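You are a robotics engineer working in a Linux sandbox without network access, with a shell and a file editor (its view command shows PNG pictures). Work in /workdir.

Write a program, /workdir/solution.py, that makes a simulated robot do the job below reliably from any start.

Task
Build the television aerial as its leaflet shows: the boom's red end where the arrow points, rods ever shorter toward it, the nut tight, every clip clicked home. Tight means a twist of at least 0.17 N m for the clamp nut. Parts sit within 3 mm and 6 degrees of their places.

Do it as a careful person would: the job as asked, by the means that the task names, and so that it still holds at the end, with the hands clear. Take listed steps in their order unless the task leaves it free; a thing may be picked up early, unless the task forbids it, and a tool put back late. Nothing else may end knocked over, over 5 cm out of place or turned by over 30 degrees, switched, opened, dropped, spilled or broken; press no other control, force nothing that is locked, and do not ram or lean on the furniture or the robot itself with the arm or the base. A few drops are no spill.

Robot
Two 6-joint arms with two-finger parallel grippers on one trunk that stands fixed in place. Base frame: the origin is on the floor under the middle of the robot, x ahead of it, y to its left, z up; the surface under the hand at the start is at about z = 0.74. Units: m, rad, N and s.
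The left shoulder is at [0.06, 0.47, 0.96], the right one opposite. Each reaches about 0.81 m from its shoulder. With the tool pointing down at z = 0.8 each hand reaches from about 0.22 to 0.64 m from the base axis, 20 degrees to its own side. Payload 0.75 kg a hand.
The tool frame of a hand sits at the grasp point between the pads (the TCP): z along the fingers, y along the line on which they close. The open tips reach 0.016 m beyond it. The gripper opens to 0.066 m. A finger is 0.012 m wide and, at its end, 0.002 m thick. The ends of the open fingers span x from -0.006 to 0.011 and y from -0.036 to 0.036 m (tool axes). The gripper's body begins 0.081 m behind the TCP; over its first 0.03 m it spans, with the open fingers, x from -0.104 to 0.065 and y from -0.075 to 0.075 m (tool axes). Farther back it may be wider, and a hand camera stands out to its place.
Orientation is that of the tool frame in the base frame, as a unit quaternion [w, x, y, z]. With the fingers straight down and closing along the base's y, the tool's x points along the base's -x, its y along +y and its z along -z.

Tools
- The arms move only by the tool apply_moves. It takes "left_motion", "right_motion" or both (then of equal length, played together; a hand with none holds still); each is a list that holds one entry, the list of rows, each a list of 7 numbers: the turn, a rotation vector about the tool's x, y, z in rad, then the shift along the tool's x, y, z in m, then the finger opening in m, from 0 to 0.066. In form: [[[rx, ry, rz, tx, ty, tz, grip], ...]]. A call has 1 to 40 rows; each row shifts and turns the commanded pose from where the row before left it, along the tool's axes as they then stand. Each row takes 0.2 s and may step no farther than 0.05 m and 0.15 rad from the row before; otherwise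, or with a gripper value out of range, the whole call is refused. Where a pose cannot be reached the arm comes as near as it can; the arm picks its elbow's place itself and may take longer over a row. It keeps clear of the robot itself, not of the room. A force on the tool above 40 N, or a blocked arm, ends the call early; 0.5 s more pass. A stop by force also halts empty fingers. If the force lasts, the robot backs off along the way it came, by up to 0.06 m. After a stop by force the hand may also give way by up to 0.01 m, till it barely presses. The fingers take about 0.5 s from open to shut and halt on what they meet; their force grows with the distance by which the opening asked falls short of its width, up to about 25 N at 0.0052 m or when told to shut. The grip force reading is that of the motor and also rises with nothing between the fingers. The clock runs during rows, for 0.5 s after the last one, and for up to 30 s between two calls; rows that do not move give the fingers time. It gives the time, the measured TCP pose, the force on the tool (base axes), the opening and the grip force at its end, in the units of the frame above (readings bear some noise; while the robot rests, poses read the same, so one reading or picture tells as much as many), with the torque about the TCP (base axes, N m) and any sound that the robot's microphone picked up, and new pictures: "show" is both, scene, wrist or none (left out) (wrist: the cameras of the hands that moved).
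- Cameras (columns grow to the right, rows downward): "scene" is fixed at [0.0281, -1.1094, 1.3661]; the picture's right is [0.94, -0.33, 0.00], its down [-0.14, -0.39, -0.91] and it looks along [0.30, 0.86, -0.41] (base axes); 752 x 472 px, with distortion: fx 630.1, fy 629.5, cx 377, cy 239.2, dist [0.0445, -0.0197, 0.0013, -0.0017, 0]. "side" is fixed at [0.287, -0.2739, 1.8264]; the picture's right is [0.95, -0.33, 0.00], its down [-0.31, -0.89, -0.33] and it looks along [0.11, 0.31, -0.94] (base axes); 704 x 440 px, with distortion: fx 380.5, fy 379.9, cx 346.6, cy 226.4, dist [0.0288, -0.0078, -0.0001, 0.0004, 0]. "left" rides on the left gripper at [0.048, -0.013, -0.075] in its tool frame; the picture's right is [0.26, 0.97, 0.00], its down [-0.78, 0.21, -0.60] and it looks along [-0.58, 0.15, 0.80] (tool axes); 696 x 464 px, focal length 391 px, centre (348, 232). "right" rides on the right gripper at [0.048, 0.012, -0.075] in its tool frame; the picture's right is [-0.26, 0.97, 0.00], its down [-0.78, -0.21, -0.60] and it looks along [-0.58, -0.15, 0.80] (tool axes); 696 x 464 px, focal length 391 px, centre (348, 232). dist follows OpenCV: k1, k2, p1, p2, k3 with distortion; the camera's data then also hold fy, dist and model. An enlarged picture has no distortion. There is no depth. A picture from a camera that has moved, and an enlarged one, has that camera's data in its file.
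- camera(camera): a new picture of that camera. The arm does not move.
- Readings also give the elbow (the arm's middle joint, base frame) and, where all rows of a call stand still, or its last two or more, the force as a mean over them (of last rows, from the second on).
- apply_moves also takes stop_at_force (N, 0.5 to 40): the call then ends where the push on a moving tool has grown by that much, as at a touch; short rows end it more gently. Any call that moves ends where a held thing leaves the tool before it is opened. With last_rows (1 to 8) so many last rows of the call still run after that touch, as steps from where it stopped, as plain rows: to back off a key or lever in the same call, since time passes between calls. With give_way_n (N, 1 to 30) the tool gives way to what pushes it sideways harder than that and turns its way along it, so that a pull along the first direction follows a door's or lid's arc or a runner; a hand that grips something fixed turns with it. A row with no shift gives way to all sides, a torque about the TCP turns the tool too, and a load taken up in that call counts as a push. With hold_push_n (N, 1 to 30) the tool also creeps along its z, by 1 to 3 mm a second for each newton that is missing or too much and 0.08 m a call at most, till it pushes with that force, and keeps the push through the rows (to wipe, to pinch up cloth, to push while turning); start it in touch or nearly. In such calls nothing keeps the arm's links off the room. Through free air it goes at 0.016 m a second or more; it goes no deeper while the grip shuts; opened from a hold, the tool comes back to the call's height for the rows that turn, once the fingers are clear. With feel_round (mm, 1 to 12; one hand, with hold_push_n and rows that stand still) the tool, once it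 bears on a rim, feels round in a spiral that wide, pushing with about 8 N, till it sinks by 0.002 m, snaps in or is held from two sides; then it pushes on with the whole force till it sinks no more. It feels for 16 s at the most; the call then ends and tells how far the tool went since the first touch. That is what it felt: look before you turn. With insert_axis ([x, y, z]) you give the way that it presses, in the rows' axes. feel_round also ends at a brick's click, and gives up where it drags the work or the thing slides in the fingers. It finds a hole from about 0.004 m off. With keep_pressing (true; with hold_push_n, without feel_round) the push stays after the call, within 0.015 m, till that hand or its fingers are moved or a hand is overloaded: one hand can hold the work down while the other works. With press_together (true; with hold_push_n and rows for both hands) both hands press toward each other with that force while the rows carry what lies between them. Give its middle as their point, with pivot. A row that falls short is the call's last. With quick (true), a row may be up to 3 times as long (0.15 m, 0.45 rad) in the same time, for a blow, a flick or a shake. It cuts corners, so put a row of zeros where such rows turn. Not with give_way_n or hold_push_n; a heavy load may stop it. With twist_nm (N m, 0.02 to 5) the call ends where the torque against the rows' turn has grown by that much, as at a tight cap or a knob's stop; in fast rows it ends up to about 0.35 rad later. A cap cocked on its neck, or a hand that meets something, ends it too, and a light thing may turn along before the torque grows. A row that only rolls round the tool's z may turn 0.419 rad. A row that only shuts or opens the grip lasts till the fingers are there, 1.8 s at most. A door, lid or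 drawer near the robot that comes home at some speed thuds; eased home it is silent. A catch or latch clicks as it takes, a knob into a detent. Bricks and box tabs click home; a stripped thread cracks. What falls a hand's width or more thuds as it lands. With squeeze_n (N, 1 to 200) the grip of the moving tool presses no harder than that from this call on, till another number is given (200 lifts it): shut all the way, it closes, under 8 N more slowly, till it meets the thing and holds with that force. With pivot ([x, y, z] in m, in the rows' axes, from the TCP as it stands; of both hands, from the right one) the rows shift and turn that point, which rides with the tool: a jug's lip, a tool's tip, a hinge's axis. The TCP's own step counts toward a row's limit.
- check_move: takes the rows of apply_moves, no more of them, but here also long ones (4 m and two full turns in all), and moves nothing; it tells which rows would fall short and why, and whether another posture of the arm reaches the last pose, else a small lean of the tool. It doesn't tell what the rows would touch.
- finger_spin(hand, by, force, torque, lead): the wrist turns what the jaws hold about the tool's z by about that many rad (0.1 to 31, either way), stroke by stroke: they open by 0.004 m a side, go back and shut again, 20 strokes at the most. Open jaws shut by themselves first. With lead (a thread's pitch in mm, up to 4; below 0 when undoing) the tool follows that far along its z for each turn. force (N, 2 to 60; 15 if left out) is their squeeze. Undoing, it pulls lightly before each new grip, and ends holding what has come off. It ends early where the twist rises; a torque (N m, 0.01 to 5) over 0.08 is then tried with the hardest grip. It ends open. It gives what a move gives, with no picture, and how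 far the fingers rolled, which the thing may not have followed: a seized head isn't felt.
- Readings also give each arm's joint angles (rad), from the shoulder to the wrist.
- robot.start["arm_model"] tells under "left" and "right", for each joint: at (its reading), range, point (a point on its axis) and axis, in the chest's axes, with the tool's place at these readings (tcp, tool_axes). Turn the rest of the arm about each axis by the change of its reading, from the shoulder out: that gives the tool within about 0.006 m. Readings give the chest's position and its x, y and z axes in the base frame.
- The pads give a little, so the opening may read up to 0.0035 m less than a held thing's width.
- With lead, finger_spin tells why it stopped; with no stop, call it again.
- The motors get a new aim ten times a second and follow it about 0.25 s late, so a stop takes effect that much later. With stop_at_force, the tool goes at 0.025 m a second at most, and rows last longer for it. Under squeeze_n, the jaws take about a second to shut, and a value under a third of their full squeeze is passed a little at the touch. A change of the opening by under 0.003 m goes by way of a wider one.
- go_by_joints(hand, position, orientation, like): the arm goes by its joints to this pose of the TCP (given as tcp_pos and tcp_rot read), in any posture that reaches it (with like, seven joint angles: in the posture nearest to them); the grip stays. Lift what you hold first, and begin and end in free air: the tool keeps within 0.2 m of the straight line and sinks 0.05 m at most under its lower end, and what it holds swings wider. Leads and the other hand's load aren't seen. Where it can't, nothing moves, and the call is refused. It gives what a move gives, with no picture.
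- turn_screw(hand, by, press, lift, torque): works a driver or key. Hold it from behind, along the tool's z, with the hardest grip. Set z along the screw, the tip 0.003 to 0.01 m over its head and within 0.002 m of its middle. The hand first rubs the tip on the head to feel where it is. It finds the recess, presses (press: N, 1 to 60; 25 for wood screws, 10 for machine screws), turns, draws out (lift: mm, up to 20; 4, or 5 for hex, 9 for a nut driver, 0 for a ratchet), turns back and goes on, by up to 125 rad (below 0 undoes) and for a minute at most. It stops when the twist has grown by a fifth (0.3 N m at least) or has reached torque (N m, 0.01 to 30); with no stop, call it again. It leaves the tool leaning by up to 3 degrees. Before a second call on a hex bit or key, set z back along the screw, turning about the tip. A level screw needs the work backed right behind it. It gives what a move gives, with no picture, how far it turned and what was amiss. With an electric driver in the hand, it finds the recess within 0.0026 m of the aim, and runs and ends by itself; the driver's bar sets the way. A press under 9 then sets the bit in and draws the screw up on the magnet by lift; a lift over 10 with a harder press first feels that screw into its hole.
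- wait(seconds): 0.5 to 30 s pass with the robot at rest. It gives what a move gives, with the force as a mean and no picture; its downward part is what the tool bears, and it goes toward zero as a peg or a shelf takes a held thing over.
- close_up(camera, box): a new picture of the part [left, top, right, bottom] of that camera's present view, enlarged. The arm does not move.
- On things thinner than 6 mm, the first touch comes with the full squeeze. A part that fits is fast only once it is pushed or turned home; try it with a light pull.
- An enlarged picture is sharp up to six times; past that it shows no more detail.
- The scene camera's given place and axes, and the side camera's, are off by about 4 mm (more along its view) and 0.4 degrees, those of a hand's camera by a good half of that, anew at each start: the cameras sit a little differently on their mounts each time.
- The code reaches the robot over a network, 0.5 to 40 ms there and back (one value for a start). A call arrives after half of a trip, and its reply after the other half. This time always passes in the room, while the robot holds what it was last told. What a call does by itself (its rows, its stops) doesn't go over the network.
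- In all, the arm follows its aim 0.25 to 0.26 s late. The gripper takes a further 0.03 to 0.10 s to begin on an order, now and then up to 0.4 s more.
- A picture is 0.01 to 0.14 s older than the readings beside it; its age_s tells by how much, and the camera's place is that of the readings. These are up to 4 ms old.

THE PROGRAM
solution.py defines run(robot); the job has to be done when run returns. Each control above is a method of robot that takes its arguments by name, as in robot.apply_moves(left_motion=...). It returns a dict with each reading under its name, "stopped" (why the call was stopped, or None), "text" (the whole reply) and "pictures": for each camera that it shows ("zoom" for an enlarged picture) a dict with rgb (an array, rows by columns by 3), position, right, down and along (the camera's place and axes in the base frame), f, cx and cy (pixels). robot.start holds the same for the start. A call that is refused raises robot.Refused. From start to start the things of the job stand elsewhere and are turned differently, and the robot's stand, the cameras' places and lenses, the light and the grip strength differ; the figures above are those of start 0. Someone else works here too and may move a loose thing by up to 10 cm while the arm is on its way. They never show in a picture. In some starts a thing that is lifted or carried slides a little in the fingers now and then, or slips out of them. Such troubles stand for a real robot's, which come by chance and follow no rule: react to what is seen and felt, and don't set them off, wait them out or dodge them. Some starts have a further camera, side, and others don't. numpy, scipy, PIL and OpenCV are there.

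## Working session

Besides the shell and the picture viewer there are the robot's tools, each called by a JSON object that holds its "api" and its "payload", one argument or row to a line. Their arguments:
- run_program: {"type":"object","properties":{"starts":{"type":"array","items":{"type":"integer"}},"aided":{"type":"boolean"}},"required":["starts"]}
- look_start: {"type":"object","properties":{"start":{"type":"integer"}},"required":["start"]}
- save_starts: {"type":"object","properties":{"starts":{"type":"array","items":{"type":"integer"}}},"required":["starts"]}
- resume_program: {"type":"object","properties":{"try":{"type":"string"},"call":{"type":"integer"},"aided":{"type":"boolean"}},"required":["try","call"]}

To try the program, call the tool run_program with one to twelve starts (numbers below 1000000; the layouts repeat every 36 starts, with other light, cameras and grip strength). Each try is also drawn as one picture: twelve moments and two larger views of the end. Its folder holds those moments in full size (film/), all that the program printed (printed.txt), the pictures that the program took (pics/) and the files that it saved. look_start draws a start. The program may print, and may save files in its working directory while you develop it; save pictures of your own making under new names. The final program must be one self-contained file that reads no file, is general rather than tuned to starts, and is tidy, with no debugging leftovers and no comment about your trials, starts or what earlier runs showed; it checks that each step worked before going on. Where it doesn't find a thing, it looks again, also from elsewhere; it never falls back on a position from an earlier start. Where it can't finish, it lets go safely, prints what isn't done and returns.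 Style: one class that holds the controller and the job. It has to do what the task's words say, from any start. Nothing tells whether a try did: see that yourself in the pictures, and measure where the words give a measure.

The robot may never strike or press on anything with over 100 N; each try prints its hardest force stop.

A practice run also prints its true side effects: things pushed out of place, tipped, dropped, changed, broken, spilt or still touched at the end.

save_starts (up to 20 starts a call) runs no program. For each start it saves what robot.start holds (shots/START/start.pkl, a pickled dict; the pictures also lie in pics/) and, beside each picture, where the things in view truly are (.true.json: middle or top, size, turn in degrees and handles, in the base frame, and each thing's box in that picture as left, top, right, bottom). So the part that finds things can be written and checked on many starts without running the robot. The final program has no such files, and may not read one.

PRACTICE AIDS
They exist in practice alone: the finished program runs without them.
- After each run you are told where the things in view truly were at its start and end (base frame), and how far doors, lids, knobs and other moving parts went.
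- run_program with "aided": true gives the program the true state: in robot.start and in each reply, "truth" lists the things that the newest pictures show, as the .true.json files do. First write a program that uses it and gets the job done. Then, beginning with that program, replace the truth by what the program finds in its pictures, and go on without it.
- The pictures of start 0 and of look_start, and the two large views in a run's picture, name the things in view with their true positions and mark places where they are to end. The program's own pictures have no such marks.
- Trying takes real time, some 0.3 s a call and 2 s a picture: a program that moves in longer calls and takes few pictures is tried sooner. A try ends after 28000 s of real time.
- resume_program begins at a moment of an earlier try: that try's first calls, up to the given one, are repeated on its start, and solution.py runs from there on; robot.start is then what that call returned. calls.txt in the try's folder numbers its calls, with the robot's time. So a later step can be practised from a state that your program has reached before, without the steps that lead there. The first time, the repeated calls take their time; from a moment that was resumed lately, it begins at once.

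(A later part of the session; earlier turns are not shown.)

```bash
cd /workdir && ls && wc -l src/*.py
```

```text
__pycache__
an1.py
an2.py
an3.py
ba.py
ba2.py
build.py
c2.py
c3.py
c_fing.py
c_mount.py
c_parts.py
cad.py
camerr.py
dev.py
ed.py
exp
kin.py
lib.py
mont.py
off.py
pics
runs
shots
solution.py
src
start0
t1.py
t2.py
tfind.py
tmp
tri.py
truths.py
  162 src/00_head.py
  156 src/05_shapes.py
   18 src/08_gripper.py
  167 src/10_parts.py
   24 src/30_class.py
  137 src/40_motion.py
  137 src/50_survey.py
  126 src/55_fit.py
  150 src/57_find.py
   95 src/60_plan.py
  156 src/70_handle.py
 1328 total
```

```bash
cd /workdir && cat src/00_head.py src/05_shapes.py src/08_gripper.py
```

```text
"""Builds the television aerial as its leaflet shows.

The arms calibrate themselves on a survey with the hand cameras. Each part is
then found by fitting a model of it to the pictures, gripped, measured again in
the fingers, steered to its seat by sight, pressed home and checked.
"""
from types import SimpleNamespace as Record

import cv2
import numpy as np
from scipy.sparse import csr_matrix
from scipy.spatial.transform import Rotation

MM = 0.001
X, Y, Z = np.eye(3)


# ---------------------------------------------------------------- geometry

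def turn(vector):
    """Rotation matrix of a rotation vector."""
    return cv2.Rodrigues(np.asarray(vector, float))[0]


def turn_vector(matrix):
    return Rotation.from_matrix(matrix[:3, :3]).as_rotvec()


def frame(position=(0, 0, 0), axes=np.eye(3)):
    pose = np.eye(4)
    pose[:3, :3], pose[:3, 3] = axes, position
    return pose


def inverse(pose):
    return frame(-pose[:3, :3].T @ pose[:3, 3], pose[:3, :3].T)


def apply(pose, points):
    return np.asarray(points) @ pose[:3, :3].T + pose[:3, 3]


def shifted(pose, shift):
    return frame(pose[:3, 3] + shift, pose[:3, :3])


def nudged(pose, step):
    """The pose shifted by step[:3] and turned about its origin by step[3:]."""
    return frame(pose[:3, 3] + step[:3], turn(step[3:]) @ pose[:3, :3])


def difference(goal, pose):
    """The step that nudges the pose to the goal."""
    return np.r_[goal[:3, 3] - pose[:3, 3], turn_vector(goal[:3, :3] @ pose[:3, :3].T)]


def unit(vectors):
    return vectors / np.maximum(np.linalg.norm(vectors, axis=-1, keepdims=True), 1e-12)


def weight_of(shift, angle):
    """The weight of a pose that is known to within these spreads, each one number or three."""
    return np.diag(np.r_[np.broadcast_to(shift, 3), np.broadcast_to(angle, 3)] ** -2.0)


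def weight_at(weight, pivot, pose):
    """A weight that is given in the pivot's frame, restated for steps that nudge the pose."""
    back = pivot[:3, :3].T
    lever = np.cross(np.eye(3), pivot[:3, 3] - pose[:3, 3]).T
    change = np.block([[back, back @ lever], [np.zeros((3, 3)), back]])
    return change.T @ weight @ change


def heading(pose):
    return np.arctan2(pose[1, 0] - pose[0, 1], pose[0, 0] + pose[1, 1])


def tilt(pose):
    return np.arccos(np.clip(pose[..., 2, 2], -1, 1))


def lean_of(pose):
    """The turn that would bring the pose's steepest axis upright."""
    steepest = np.argmax(np.abs(pose[2, :3]))
    axis = pose[:3, steepest] * np.sign(pose[2, steepest])
    return unit(np.cross(axis, Z)) * np.arccos(min(axis[2], 1))


def wrap(angle):
    return (angle + np.pi) % (2 * np.pi) - np.pi


# --------------------------------------------------------------- the robot

HANDS = ("left", "right")
OPEN = 0.066
DOWN = np.diag([-1.0, 1.0, -1.0])
UPPER_ARM = np.array([0.05955, 0.0, 0.3])
FOREARM, WRIST = 0.3, 0.19974
# Near full stretch the friction of the joints reads as a great force, so the arm is kept short of it.
REACH = np.linalg.norm(UPPER_ARM) + FOREARM - 0.007
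JOINT_SIGNS = {"left": np.array([-1, 1, 1, -1, 1, -1]), "right": np.ones(6)}
JOINT_LOW = np.array([-3.0, -1.75, 0.3, -1.5, 0.2, -2.98])
JOINT_HIGH = np.array([3.0, 1.21, 3.0, 1.5, 2.15, 2.98])
STIFFNESS = np.array([43.0, 265.0, 227.0, 10.0, 37.0, 10.4])
# Spread of the calibration: joint zeros, camera shift, camera turn, joint flex.
CALIBRATION_SPREAD = np.array([0.016, 0.012, 0.012, 0.05, 0.03, 0.05]
                              + [0.0002] * 3 + [0.003] * 3 + [0.001, 0.002, 0.015, 0.015])
# How far a thing may seem shifted and turned in one view, as the arm is never quite where it reads.
VIEW_SLACK = np.array([0.0006] * 3 + [0.003] * 3)


def chain(joints):
    """The tool's pose from the shoulder, and a point and axis of every joint."""
    waist = turn(Z * joints[0])
    upper = waist @ turn(Y * joints[1])
    fore = upper @ turn(Y * joints[2])
    rolled = fore @ turn(Z * joints[3])
    tool = rolled @ turn(Y * joints[4]) @ turn(Z * joints[5])
    elbow = upper @ UPPER_ARM
    wrist = elbow + fore[:, 2] * FOREARM
    points = np.array([np.zeros(3), np.zeros(3), elbow, wrist, wrist, wrist])
    axes = np.array([Z, waist[:, 1], waist[:, 1], fore[:, 2], rolled[:, 1], tool[:, 2]])
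    return frame(wrist + tool[:, 2] * WRIST, tool), points, axes


def jacobian(joints):
    tool, points, axes = chain(joints)
    return np.vstack([np.cross(axes, tool[:3, 3] - points).T, axes.T])


def gravity_load(joints):
    """Rough torque of the arm's own weight on each joint."""
    tool, points, axes = chain(joints)
    masses = ((0.65 * points[2], 0.8, 2), ((points[2] + points[3]) / 2, 0.75, 3),
              (points[3] + 0.09 * tool[:3, 2], 0.85, 6))
    load = np.zeros(6)
    for centre, mass, count in masses:
        lever = centre - points[:count]
        load[:count] += 9.81 * mass * (lever[:, 0] * axes[:count, 1] - lever[:, 1] * axes[:count, 0])
    return load


def solve_joints(position, axes):
    """Elbow-up joint angles for tool poses from the shoulder, or as near as the arm gets."""
    wrist = position - axes[..., 2] * WRIST
    upper, offset = np.linalg.norm(UPPER_ARM), np.arctan2(UPPER_ARM[0], UPPER_ARM[2])
    distance = np.clip(np.linalg.norm(wrist, axis=-1), 0.05, REACH + 0.002)
    bend = np.arccos((distance ** 2 - upper ** 2 - FOREARM ** 2) / (2 * upper * FOREARM))
    waist = np.arctan2(wrist[..., 1], wrist[..., 0])
    shoulder = (np.arctan2(np.hypot(wrist[..., 0], wrist[..., 1]), wrist[..., 2]) - offset
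                - np.arctan2(FOREARM * np.sin(bend), upper + FOREARM * np.cos(bend)))
    fore = Rotation.from_euler("ZY", np.stack([waist, shoulder + bend + offset], -1)).as_matrix()
    rest = np.swapaxes(fore, -1, -2) @ axes
    return np.stack([waist, shoulder, bend + offset, np.arctan2(rest[..., 1, 2], rest[..., 0, 2]),
                     tilt(rest), np.arctan2(rest[..., 2, 1], -rest[..., 2, 0])], -1)


def dead_band(joints):
    """How far each motor's aim is from its joint while that turns backward, and forward."""
    load = abs(gravity_load(joints)[1])
    return np.array([[-2, -12 - 4.2 * load, -11, -2, -4, -2.5], [2, -0.8 * load, 0, 2, 2, 2]]) * 0.001


# ------------------------------------------------------------------ shapes

# Each paint's colour at the standard exposure, its darkest shade, its darkest when facing up, and its lightest.
PAINTS = {
    "black": ((45, 45, 45), 0.1, 0.1, 1.7), "white": ((235, 235, 230), 0.42, 0.88, 1.4),
    "metal": ((190, 188, 186), 0.42, 0.8, 1.8), "rod": ((190, 190, 190), 0.42, 0.8, 1.8),
    "brown": ((120, 80, 56), 0.4, 0.7, 1.4), "red": ((200, 56, 52), 0.35, 0.7, 1.5),
    "orange": ((215, 118, 48), 0.4, 0.7, 1.5), "yellow": ((230, 205, 66), 0.4, 0.7, 1.4),
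    "green": ((60, 144, 76), 0.35, 0.7, 1.5), "blue": ((56, 94, 172), 0.35, 0.7, 1.5),
    "purple": ((130, 76, 164), 0.35, 0.7, 1.5), "grey": ((141, 142, 144), 0.4, 0.7, 1.25),
    "board": ((45, 105, 55), 0.4, 0.5, 1.6), "copper": ((190, 100, 45), 0.3, 0.3, 1.6),
    "pink": ((195, 152, 154), 0.4, 0.75, 1.4), "cream": ((186, 187, 184), 0.4, 0.85, 1.3),
    "wood": ((198, 183, 150), 0.4, 0.7, 1.4),
}
PAINT_TABLE = np.float32([np.log([*np.add(colour, 8), *shades]) for colour, *shades in PAINTS.values()])
# Highlights on the polished rods pass for edges, so these count for less.
PAINT_TRUST = np.array([0.2 if paint == "rod" else 1 for paint in PAINTS])
GLARE = 0.4


def likeness(colours, paint, facing_up=False):
    """From 0 to 1, how well colours pass for a paint, given by its number."""
    wanted = PAINT_TABLE[paint]
    red, green, blue = np.moveaxis(np.log(colours + 8) - wanted[..., :3], -1, 0)
    shade = (red + green + blue) / 3
    hue = ((red - shade) ** 2 + (green - shade) ** 2 + (blue - shade) ** 2) / (
        0.13 + 0.45 * wanted[..., :3].std(-1)) ** 2
    beyond = np.maximum(shade - wanted[..., 5], wanted[..., 3 + facing_up] - shade).clip(0) / (0.2 - 0.13 * facing_up)
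    return 1 / (1 + (0.4 * (hue + beyond ** 2)) ** 2)


def pick(record, chosen):
    return Record(**{name: values[chosen] for name, values in vars(record).items()})


def cut(starts, ends, first, second, paint, rounding):
    """Edges in short pieces: the two ends, the normals of the two faces, rounding and paint."""
    counts = (np.linalg.norm(ends - starts, axis=1) / 0.012).astype(int) + 1
    rows = np.repeat(np.c_[starts, ends, first, second], counts, axis=0)
    step = np.repeat((ends - starts) / counts[:, None], counts, axis=0)
    rows[:, :3] += step * np.concatenate([np.arange(count) for count in counts])[:, None]
    rows[:, 3:6] = rows[:, :3] + step
    return np.c_[rows, np.full((len(rows), 2), [rounding * MM, list(PAINTS).index(paint)])]


def solid(lower, upper, paint, rounding=0.0):
    """The convex solid between two polygons. Shapes are drawn up in mm."""
    lower, upper = np.multiply(lower, MM), np.multiply(upper, MM)
    count, after = len(lower), np.roll(np.arange(len(lower)), -1)
    anchors = np.vstack([(lower + upper + lower[after] + upper[after]) / 4, lower.mean(0), upper.mean(0)])
    normals = unit(np.vstack([np.cross(upper[after] - lower, upper - lower[after])]
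                             + [np.cross(end, end[after]).sum(0) for end in (lower, upper)]))
    normals *= np.sign(((anchors - anchors[count:].mean(0)) * normals).sum(1, keepdims=True))
    sides = normals[:count]
    edges = cut(np.vstack([lower, upper, lower[after]]), np.vstack([lower[after], upper[after], upper[after]]),
                np.tile(sides, (3, 1)), np.vstack([np.repeat(normals[count:], count, 0), sides[after]]),
                paint, rounding)
    return Record(edges=edges, planes=np.c_[normals, (normals * anchors).sum(1)], rounding=rounding * MM,
                  corners=np.vstack([lower, upper]))


def prism(polygon, axis, span, paint, rounding=0.0):
    return solid(*(np.insert(np.asarray(polygon, float), axis, end, axis=1) for end in span), paint, rounding)


def both(span):
    return (-span / 2, span / 2) if np.isscalar(span) else span


def block(x, y, z, paint, rounding=0.0):
    """A box; each side is a pair of bounds or a length about zero."""
    (x0, x1), (y0, y1) = both(x), both(y)
    return prism([(x0, y0), (x1, y0), (x1, y1), (x0, y1)], 2, both(z), paint, rounding)


def circle(diameter, centre=(0, 0), count=24):
    angles = np.arange(count) * 2 * np.pi / count
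    radius = diameter / 2 * (1 + (np.pi / count) ** 2 / 4)
    return np.c_[np.cos(angles), np.sin(angles)] * radius + centre


def tube(start, end, diameter, paint):
    along = unit(np.subtract(end, start))
    across = unit(np.cross(along, X if abs(along[2]) > 0.9 else Z))
    ring = circle(diameter, count=12) @ [across, np.cross(along, across)]
    return solid(start + ring, end + ring, paint)


def mark(polygon, height, paint, facing=1):
    """A hole or a print on a level face."""
    corners = np.insert(np.asarray(polygon, float), 2, height, axis=1) * MM
    normals = np.tile(Z * facing, (len(corners), 1))
    return Record(edges=cut(corners, np.roll(corners, -1, 0), normals, normals, paint, 0), planes=None)


def moved(piece, pose):
    edges = piece.edges.copy()
    edges[:, :12] = (edges[:, :12].reshape(-1, 3) @ pose[:3, :3].T).reshape(-1, 12)
    edges[:, :6] += np.tile(pose[:3, 3], 2)
    if piece.planes is None:
        return Record(edges=edges, planes=None)
    normals = piece.planes[:, :3] @ pose[:3, :3].T
    return Record(edges=edges, planes=np.c_[normals, piece.planes[:, 3] + normals @ pose[:3, 3]],
                  rounding=piece.rounding, corners=apply(pose, piece.corners))


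def shape_of(*pieces):
    """Joins solids and marks into a shape that can be drawn, looked past and bumped into."""
    solids = [piece for piece in pieces if piece.planes is not None]
    edges = np.vstack([piece.edges for piece in pieces])
    start, end, first, second = np.split(edges[:, :12], 4, axis=1)
    bend = (first * second).sum(1)
    skin = np.vstack([start, (2 * start + end) / 3, (start + 2 * end) / 3, end])
    low, high = skin.min(0), skin.max(0)
    centre = (low + high) / 2
    skin = skin[np.argsort(-np.linalg.norm(skin - centre, axis=1))]
    skin = skin[np.unique(np.round(skin / 0.003), axis=0, return_index=True)[1]]
    return Record(
        start=start, end=end, first=first, second=second, rounding=edges[:, 12:13],
        paint=edges[:, 13].astype(int), flat=bend > 0.9999, smooth=(bend > 0.8) & (bend <= 0.9999),
        corner=(first + second) / (1 + bend[:, None]), skin=skin, centre=centre,
        low=low, high=high, radius=np.linalg.norm(skin - centre, axis=1).max(),
        planes=np.vstack([piece.planes for piece in solids]), corners=[piece.corners for piece in solids],
        give=np.concatenate([[0.0002 + piece.rounding / 2] * len(piece.planes) for piece in solids]),
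        groups=np.cumsum([0] + [len(piece.planes) for piece in solids[:-1]]))


def clearance(shape, points):
    """How far each point is outside the shape; below zero, inside."""
    heights = points @ shape.planes[:, :3].T - shape.planes[:, 3]
    return np.maximum.reduceat(heights, shape.groups, axis=-1).min(-1)


def gap_between(first, second, limit=0.03):
    """The least distance between two shapes at their poses, up to a limit."""
    gap = limit
    for (shape, pose), (other, other_pose) in ((first, second), (second, first)):
        points = apply(inverse(pose) @ other_pose, other.skin)
        points = points[np.all((points > shape.low - gap) & (points < shape.high + gap), axis=1)]
        if len(points):
            gap = min(gap, clearance(shape, points).min())
    return gap


def hides(shape, points, eye):
    """Which points the shape hides from the eye."""
    normals = shape.planes[:, :3].T.astype(np.float32)
    offsets = (shape.planes[:, 3] - shape.give).astype(np.float32)
    near = points.astype(np.float32) @ normals - offsets
    rise = eye.astype(np.float32) @ normals - offsets - near
    share = -near / np.where(rise == 0, 1e-9, rise)
    enter = np.maximum.reduceat(np.where(rise < 0, share, 0), shape.groups, axis=1)
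    leave = np.minimum.reduceat(np.where(rise >= 0, share, 1), shape.groups, axis=1)
    return (enter < leave).any(1)


def finger_pieces(side, gap=0.0):
    """A finger's blade, base and knuckle, in the tool's axes."""
    def section(x0, x1, y0, y1, z):
        return [(x, side * (y + gap / 2), z) for x, y in ((x0, y0), (x1, y0), (x1, y1), (x0, y1))]

    waist = section(-21.3, 18.4, 5.45, 26.2, -36.6)
    return (solid(section(-1.75, 8.3, 0, 1.55, 16.05), waist, "black"),
            solid(waist, section(-25, 26, 6.5, 24, -68), "black"),
            prism(circle(19, (18.4, -50), 16), 1, (side * (5.3 + gap / 2), side * (24 + gap / 2)), "black"))


FINGERS = {side: shape_of(*finger_pieces(side)) for side in (-1, 1)}
PAD_MIDDLE, FINGER_END = 0.0033, 0.016
# The rail, the motor, the camera and the housing opposite it.
PALM = shape_of(block(50, 150, (-105, -78), "black"), block(70, 70, (-200, -105), "black"),
                block((25, 66), 56, (-100, -66), "black"), block((-106, -25), 60, (-150, -100), "black"))
```

```bash
cd /workdir && cat src/10_parts.py src/30_class.py
```

```text
# --------------------------------------------------------------- the parts
# Each part is drawn upright, with its origin at the middle of its underside and x along the boom.

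BOOM_HOLES = {"bracket": -191, "dipole": -137, "brown": -91.3, "red": -46.3, "nut": 0, "orange": 42,
              "yellow": 75, "green": 108, "blue": 141, "purple": 174, "grey": 207}
DIRECTOR_LENGTHS = {"red": 149, "brown": 156, "orange": 142, "yellow": 135, "green": 128, "blue": 121,
                    "purple": 114, "grey": 107}
HALF_TURNS = (0, np.pi)
ANY_TURN = np.radians(np.arange(0, 360, 20))


def clip_pieces(length, paint):
    """The two legs and the peg with which a part clips onto the boom."""
    legs = [prism(np.multiply([(9.4, 0), (11.55, 0), (11.55, 9.1), (7.8, 9.1), (7.8, 1.5)], (side, 1)),
                  0, both(length), paint, 0.15) for side in (-1, 1)]
    return [*legs, prism(circle(6, count=12), 2, (3, 9.1), paint)]


def rod_pieces(length, paint):
    end = length / 2
    return [block(12.05, 23.1, (9.1, 20.9), paint, 0.7), *clip_pieces(12.1, paint),
            tube((0, 5.7 - end, 15), (0, end - 5.7, 15), 5.9, "rod"),
            *[tube((0, side * (end - 5.7), 15), (0, side * end, 15), 6.4, paint) for side in (-1, 1)]]


def foot_pieces():
    wall = [(8, 59), (12, 59), (12, 66), (9.6, 66), (8, 64.4)]
    arrow = [(44.7, -4.8), (58.3, -4.8), (58.3, -12.5), (73.2, 0), (58.3, 12.5), (58.3, 4.8), (44.7, 4.8)]
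    tip = [np.c_[circle(diameter, count=12), [height] * 12] for diameter, height in ((6, 87), (4.6, 88))]
    return [block(179.4, 113.2, (3, 20.9), "black", 6), block(32, 23.7, (20.9, 59), "black", 0.5),
            *[prism(np.multiply(wall, (side, 1)), 0, both(32), "black") for side in (-1, 1)],
            prism(circle(6, count=12), 2, (59, 87), "metal"), solid(*tip, "metal"),
            prism(circle(11.2, (0, -40.1), 6), 2, (20.9, 23.4), "metal"),
            prism(circle(5.1, (0, -40.1), 12), 2, (23.4, 35.3), "metal"),
            mark(np.add(arrow, (0, -32.3)), 21.1, "red")]


def boom_pieces():
    return [block((-211, 214), 15.1, (0, 15.1), "metal", 0.1), block((214, 224), 14.6, (0.2, 14.8), "red", 0.7),
            block((-217, -211), 14.6, (0.2, 14.8), "black", 0.7),
            *[mark(circle(6.6, (x, 0), 12), height, "metal", facing)
              for x in BOOM_HOLES.values() for height, facing in ((15.1, 1), (0, -1))]]


def dipole_pieces():
    bend = [(12 * np.cos(angle), 68 + 12 * np.sin(angle), 11) for angle in np.linspace(0, np.pi, 6)]
    loop = [(12, -21, 11), (12, -80, 11), (-2, -80, 11), (-12, -71, 11), (-12, -21, 11)]
    wires = ([(12, 21, 11), *bend, (-12, 21, 11)], loop)
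    return [block(39, 42.9, (9.1, 13), "black", 0.6), *clip_pieces(27, "black"),
            *[block((side * 12.9, side * 16), 35.9, (13, 19.9), "black", 0.6) for side in (-1, 1)],
            *[block(25.8, (side * 14.9, side * 18), (13, 19.9), "black", 0.6) for side in (-1, 1)],
            *[tube(start, end, 3.9, "rod") for wire in wires for start, end in zip(wire, wire[1:])]]


def bracket_pieces():
    posts = ((14, 71), (-20, 35))
    return [block(43.8, 22.9, (9.1, 15), "black", 0.6), *clip_pieces(43.8, "black"),
            *[block((x - 7.85, x + 7.85), 14.9, (15, top), "black", 0.4) for x, top in posts],
            *[mark(circle(7.2, (x, 0), 12), top, "black") for x, top in posts]]


def balun_pieces():
    return [block(24.2, 28.2, (0, 1.5), "board", 0.1), block(12, 14, (1.5, 15.6), "black", 2),
            *[block(13, (y - 0.45, y + 0.45), (1.5, 16.1), "copper") for y in (-3, -1, 1, 3)]]


def nut_pieces():
    return [prism(circle(19.4), 2, (0, 6.3), "black"), prism(circle(21.9), 2, (6.3, 16), "black"),
            mark(circle(6.6), 16, "black"), mark(circle(6.6), 0, "black", -1)]


def grips_at(point, closing, width, around=None, depth=4.5, cost=0.0, seats=True, across_pad=PAD_MIDDLE):
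    """The ways to hold a part at a point (mm): between two faces, or anywhere around an axis.

    The fingertips reach beyond the point by the depth. Some grips serve only to move a part about."""
    grips = []
    for spin in np.radians((0, 180) if around is None else np.arange(0, 360, 10 + 10 * around[2])):
        across = turn((Z if closing[2] == 0 else X) * spin if around is None else around * spin) @ closing
        first = unit(np.cross(across, Z if abs(across[2]) < 0.99 else X))
        for lean in np.radians(np.arange(0, 360, 7.5)):
            forward = turn(across * lean) @ first
            if around is None or around[2] or abs(forward @ around) < 0.6:
                axes = np.array([np.cross(across, forward), across, forward]).T
                pad = np.array([across_pad, 0, FINGER_END - depth * MM])
                grips.append(Record(tool=frame(np.multiply(point, MM) - axes @ pad, axes), pad=pad,
                                    width=width * MM, cost=cost, seats=seats))
    return grips


def landmark(paint, point, size, reach=5, tries=8, on_rod=False):
    """The patch of paint by which a part is spotted, how far off that may be, and how many spots to try."""
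    return Record(paint=list(PAINTS).index(paint), point=np.multiply(point, MM), size=size * MM, reach=reach * MM,
                  tries=tries, on_rod=on_rod)


def part_of(name, pieces, spotted_by, grips, base=None, seat=(0, 0, 0), entry=9, turns=(0,), sides=(), clicks=True):
    """A part: how it looks and is held, where it sits on its base, and how far it slides in to get there.

    The turns about z are those that leave it the same; the sides are axes on which it can also lie."""
    grips = Record(**{field: np.array([vars(grip)[field] for grip in grips]) for field in vars(grips[0])})
    return Record(name=name, pieces=pieces, shape=shape_of(*pieces), landmark=spotted_by, grips=grips, base=base,
                  seat=frame(np.multiply(seat, MM)), entry=entry * MM, turns=turns, sides=sides, clicks=clicks,
                  pose=None, fitting=None, spoiled=[])


def make_fixtures():
    """The things that the parts are laid out on."""
    ribs = [block(50, (y - 5, y + 5), (8, 16), "wood") for y in (-120, 120)]
    shapes = {"pink mat": shape_of(block(327, 177, (0, 8), "pink", 1), block((-145, -105), 7, (8, 16), "pink")),
              "cream mat": shape_of(block(327, 175, (0, 8), "cream", 1)),
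              "cradle": shape_of(block(50, 279.5, (0, 8), "wood", 0.5), *ribs)}
    return {name: Record(name=name, shape=shape, pose=None) for name, shape in shapes.items()}


def make_parts():
    """The parts, in the order of the leaflet."""
    def rod(name, length, paint, base, seat):
        grips = grips_at((0, 0, 17), X, 12)
        for y in (-26, 26):
            grips += grips_at((0, y, 15), X, 6, around=Y, depth=2.5, cost=1.5, seats=False)
        spotted_by = landmark(paint, (0, 0, 14), 16, tries=24 if paint in ("grey", "white") else 8, on_rod=True)
        return part_of(name, rod_pieces(length, paint), spotted_by, grips, base, seat, turns=HALF_TURNS, sides=(X, -X))

    parts = [
        part_of("foot", foot_pieces(), landmark("red", (59, -32, 21), 16, tries=12), grips_at((0, 0, 50), Y, 24, depth=7)
                + grips_at((0, 0, 50), X, 32, depth=7)),
        part_of("knob", [prism(circle(22.1), 2, (0, 16.1), "white", 0.8)], landmark("white", (0, 0, 10), 22, tries=16),
                grips_at((0, 0, 7), X, 22, around=Z, depth=4), "foot", (0, -40.1, 24.3), 11.5, ANY_TURN, (X,)),
        part_of("boom", boom_pieces(), landmark("red", (219, 0, 8), 12, tries=12), grips_at((0, 0, 13.5), Y, 15, depth=3.5)
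                + grips_at((0, 0, 7.5), Z, 15, depth=1, seats=False), "foot", (0, 0, 59.2), 29,
                sides=(Y,), clicks=False),
        part_of("washer", [prism(circle(12), 2, (0, 1.6), "metal"), mark(circle(6.6), 1.6, "metal")], landmark("metal", (0, 0, 1), 11, tries=40),
                grips_at((0, 0, 0.8), Y, 12, around=Z, depth=2.5), "foot", (0, 0, 74.3), 14, ANY_TURN, clicks=False),
        part_of("nut", nut_pieces(), landmark("black", (0, 0, 10), 22), grips_at((0, 0, 12), X, 22, around=Z, depth=4, across_pad=0), "foot", (0, 0, 75.9), 12,
                ANY_TURN, (X,), clicks=False),
        *[rod(paint + " director", length, paint, "boom", (BOOM_HOLES[paint], 0, 6))
          for paint, length in DIRECTOR_LENGTHS.items()],
        part_of("dipole", dipole_pieces(), landmark("black", (0, 0, 14), 40), grips_at((0, 0, 11), Y, 43, depth=4)
                + grips_at((0, 0, 11.5), X, 39, depth=2.5, cost=1, seats=False), "boom", (BOOM_HOLES["dipole"], 0, 6)),
        part_of("balun", balun_pieces(), landmark("board", (0, 0, 2), 26, reach=7.5), grips_at((0, 0, 12.5), Y, 14, depth=4)
                + grips_at((0, 0, 12.5), X, 13, depth=4, cost=0.5),
                "dipole", (0, 0, 13), 7, HALF_TURNS),
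        part_of("cover", [block(39, 42.9, (0, 20.8), "white", 0.7)], landmark("white", (0, 0, 14), 40, reach=7.5),
                grips_at((0, 0, 14), X, 39) + grips_at((0, 0, 14), Y, 43), "dipole", (0, 0, 13), 7, HALF_TURNS, (X, Y)),
        part_of("bracket", bracket_pieces(), landmark("black", (3, 0, 20), 28, reach=12.5), grips_at((0, 0, 12), Y, 23)
                + grips_at((14, 0, 45), X, 15.7, depth=3, cost=1, seats=False),
                "boom", (BOOM_HOLES["bracket"], 0, 6), sides=(Y, -Y, X)),
        rod("low reflector", 175, "white", "bracket", (-20, 0, 25.9)),
        rod("high reflector", 175, "white", "bracket", (14, 0, 61.9)),
    ]
    return {part.name: part for part in parts}


# ---------------------------------------------------------------- the bench

TABLE = 0.74
HOVER = 0.07
CELL = 0.002
BENCH = np.dstack(np.meshgrid(np.arange(0.2, 0.82, CELL), np.arange(-0.72, 0.72, CELL), 0, indexing="ij"))
# The value of an edge map where nothing can be seen: as good as a poor edge.
BLANK = 60
# Survey stations: x and sideways distance of the spot looked at, range, yaw and lean of the tool.
SURVEY = ((0.36, 0.20, 0.33, 0.3, -0.35), (0.34, 0.02, 0.33, 0.9, -0.3), (0.54, 0.02, 0.36, 0.6, -0.05),
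          (0.60, 0.16, 0.33, -0.3, 0.05), (0.62, 0.34, 0.32, 0.9, 0.0), (0.56, 0.48, 0.32, -0.2, -0.15),
          (0.36, 0.50, 0.32, -1.2, -0.3), (0.40, 0.34, 0.30, -0.7, -0.25))


class AerialBuilder:
    """The controller of both arms, and the job."""

    def __init__(self, robot):
        self.robot = robot
        self.heard = ""
        self.arms = {}
        start = robot.start
        for hand in HANDS:
            w, *xyz = start[hand + "_tcp_rot"]
            tool = frame(start[hand + "_tcp_pos"], Rotation.from_quat([*xyz, w]).as_matrix())
            picture = start["pictures"].get(hand) or robot.camera(camera=hand)["pictures"][hand]
            axes = np.array([picture["right"], picture["down"], picture["along"]]).T
            camera = frame(picture["position"], Rotation.from_matrix(axes).as_matrix())
            shoulder = np.add(start["chest position"], start["arm_model"][hand]["point"][1])
            self.arms[hand] = Record(
                hand=hand, side=np.sign(shoulder[1]), shoulder=shoulder,
                mount=inverse(tool) @ camera, calibration=np.zeros(len(CALIBRATION_SPREAD)),
                slack=np.zeros(6), opening=OPEN, held=None, parked=False, cast=np.ones(3))
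        self.parts, self.fixtures = make_parts(), make_fixtures()
        self.table = TABLE
        self.read(start)
```

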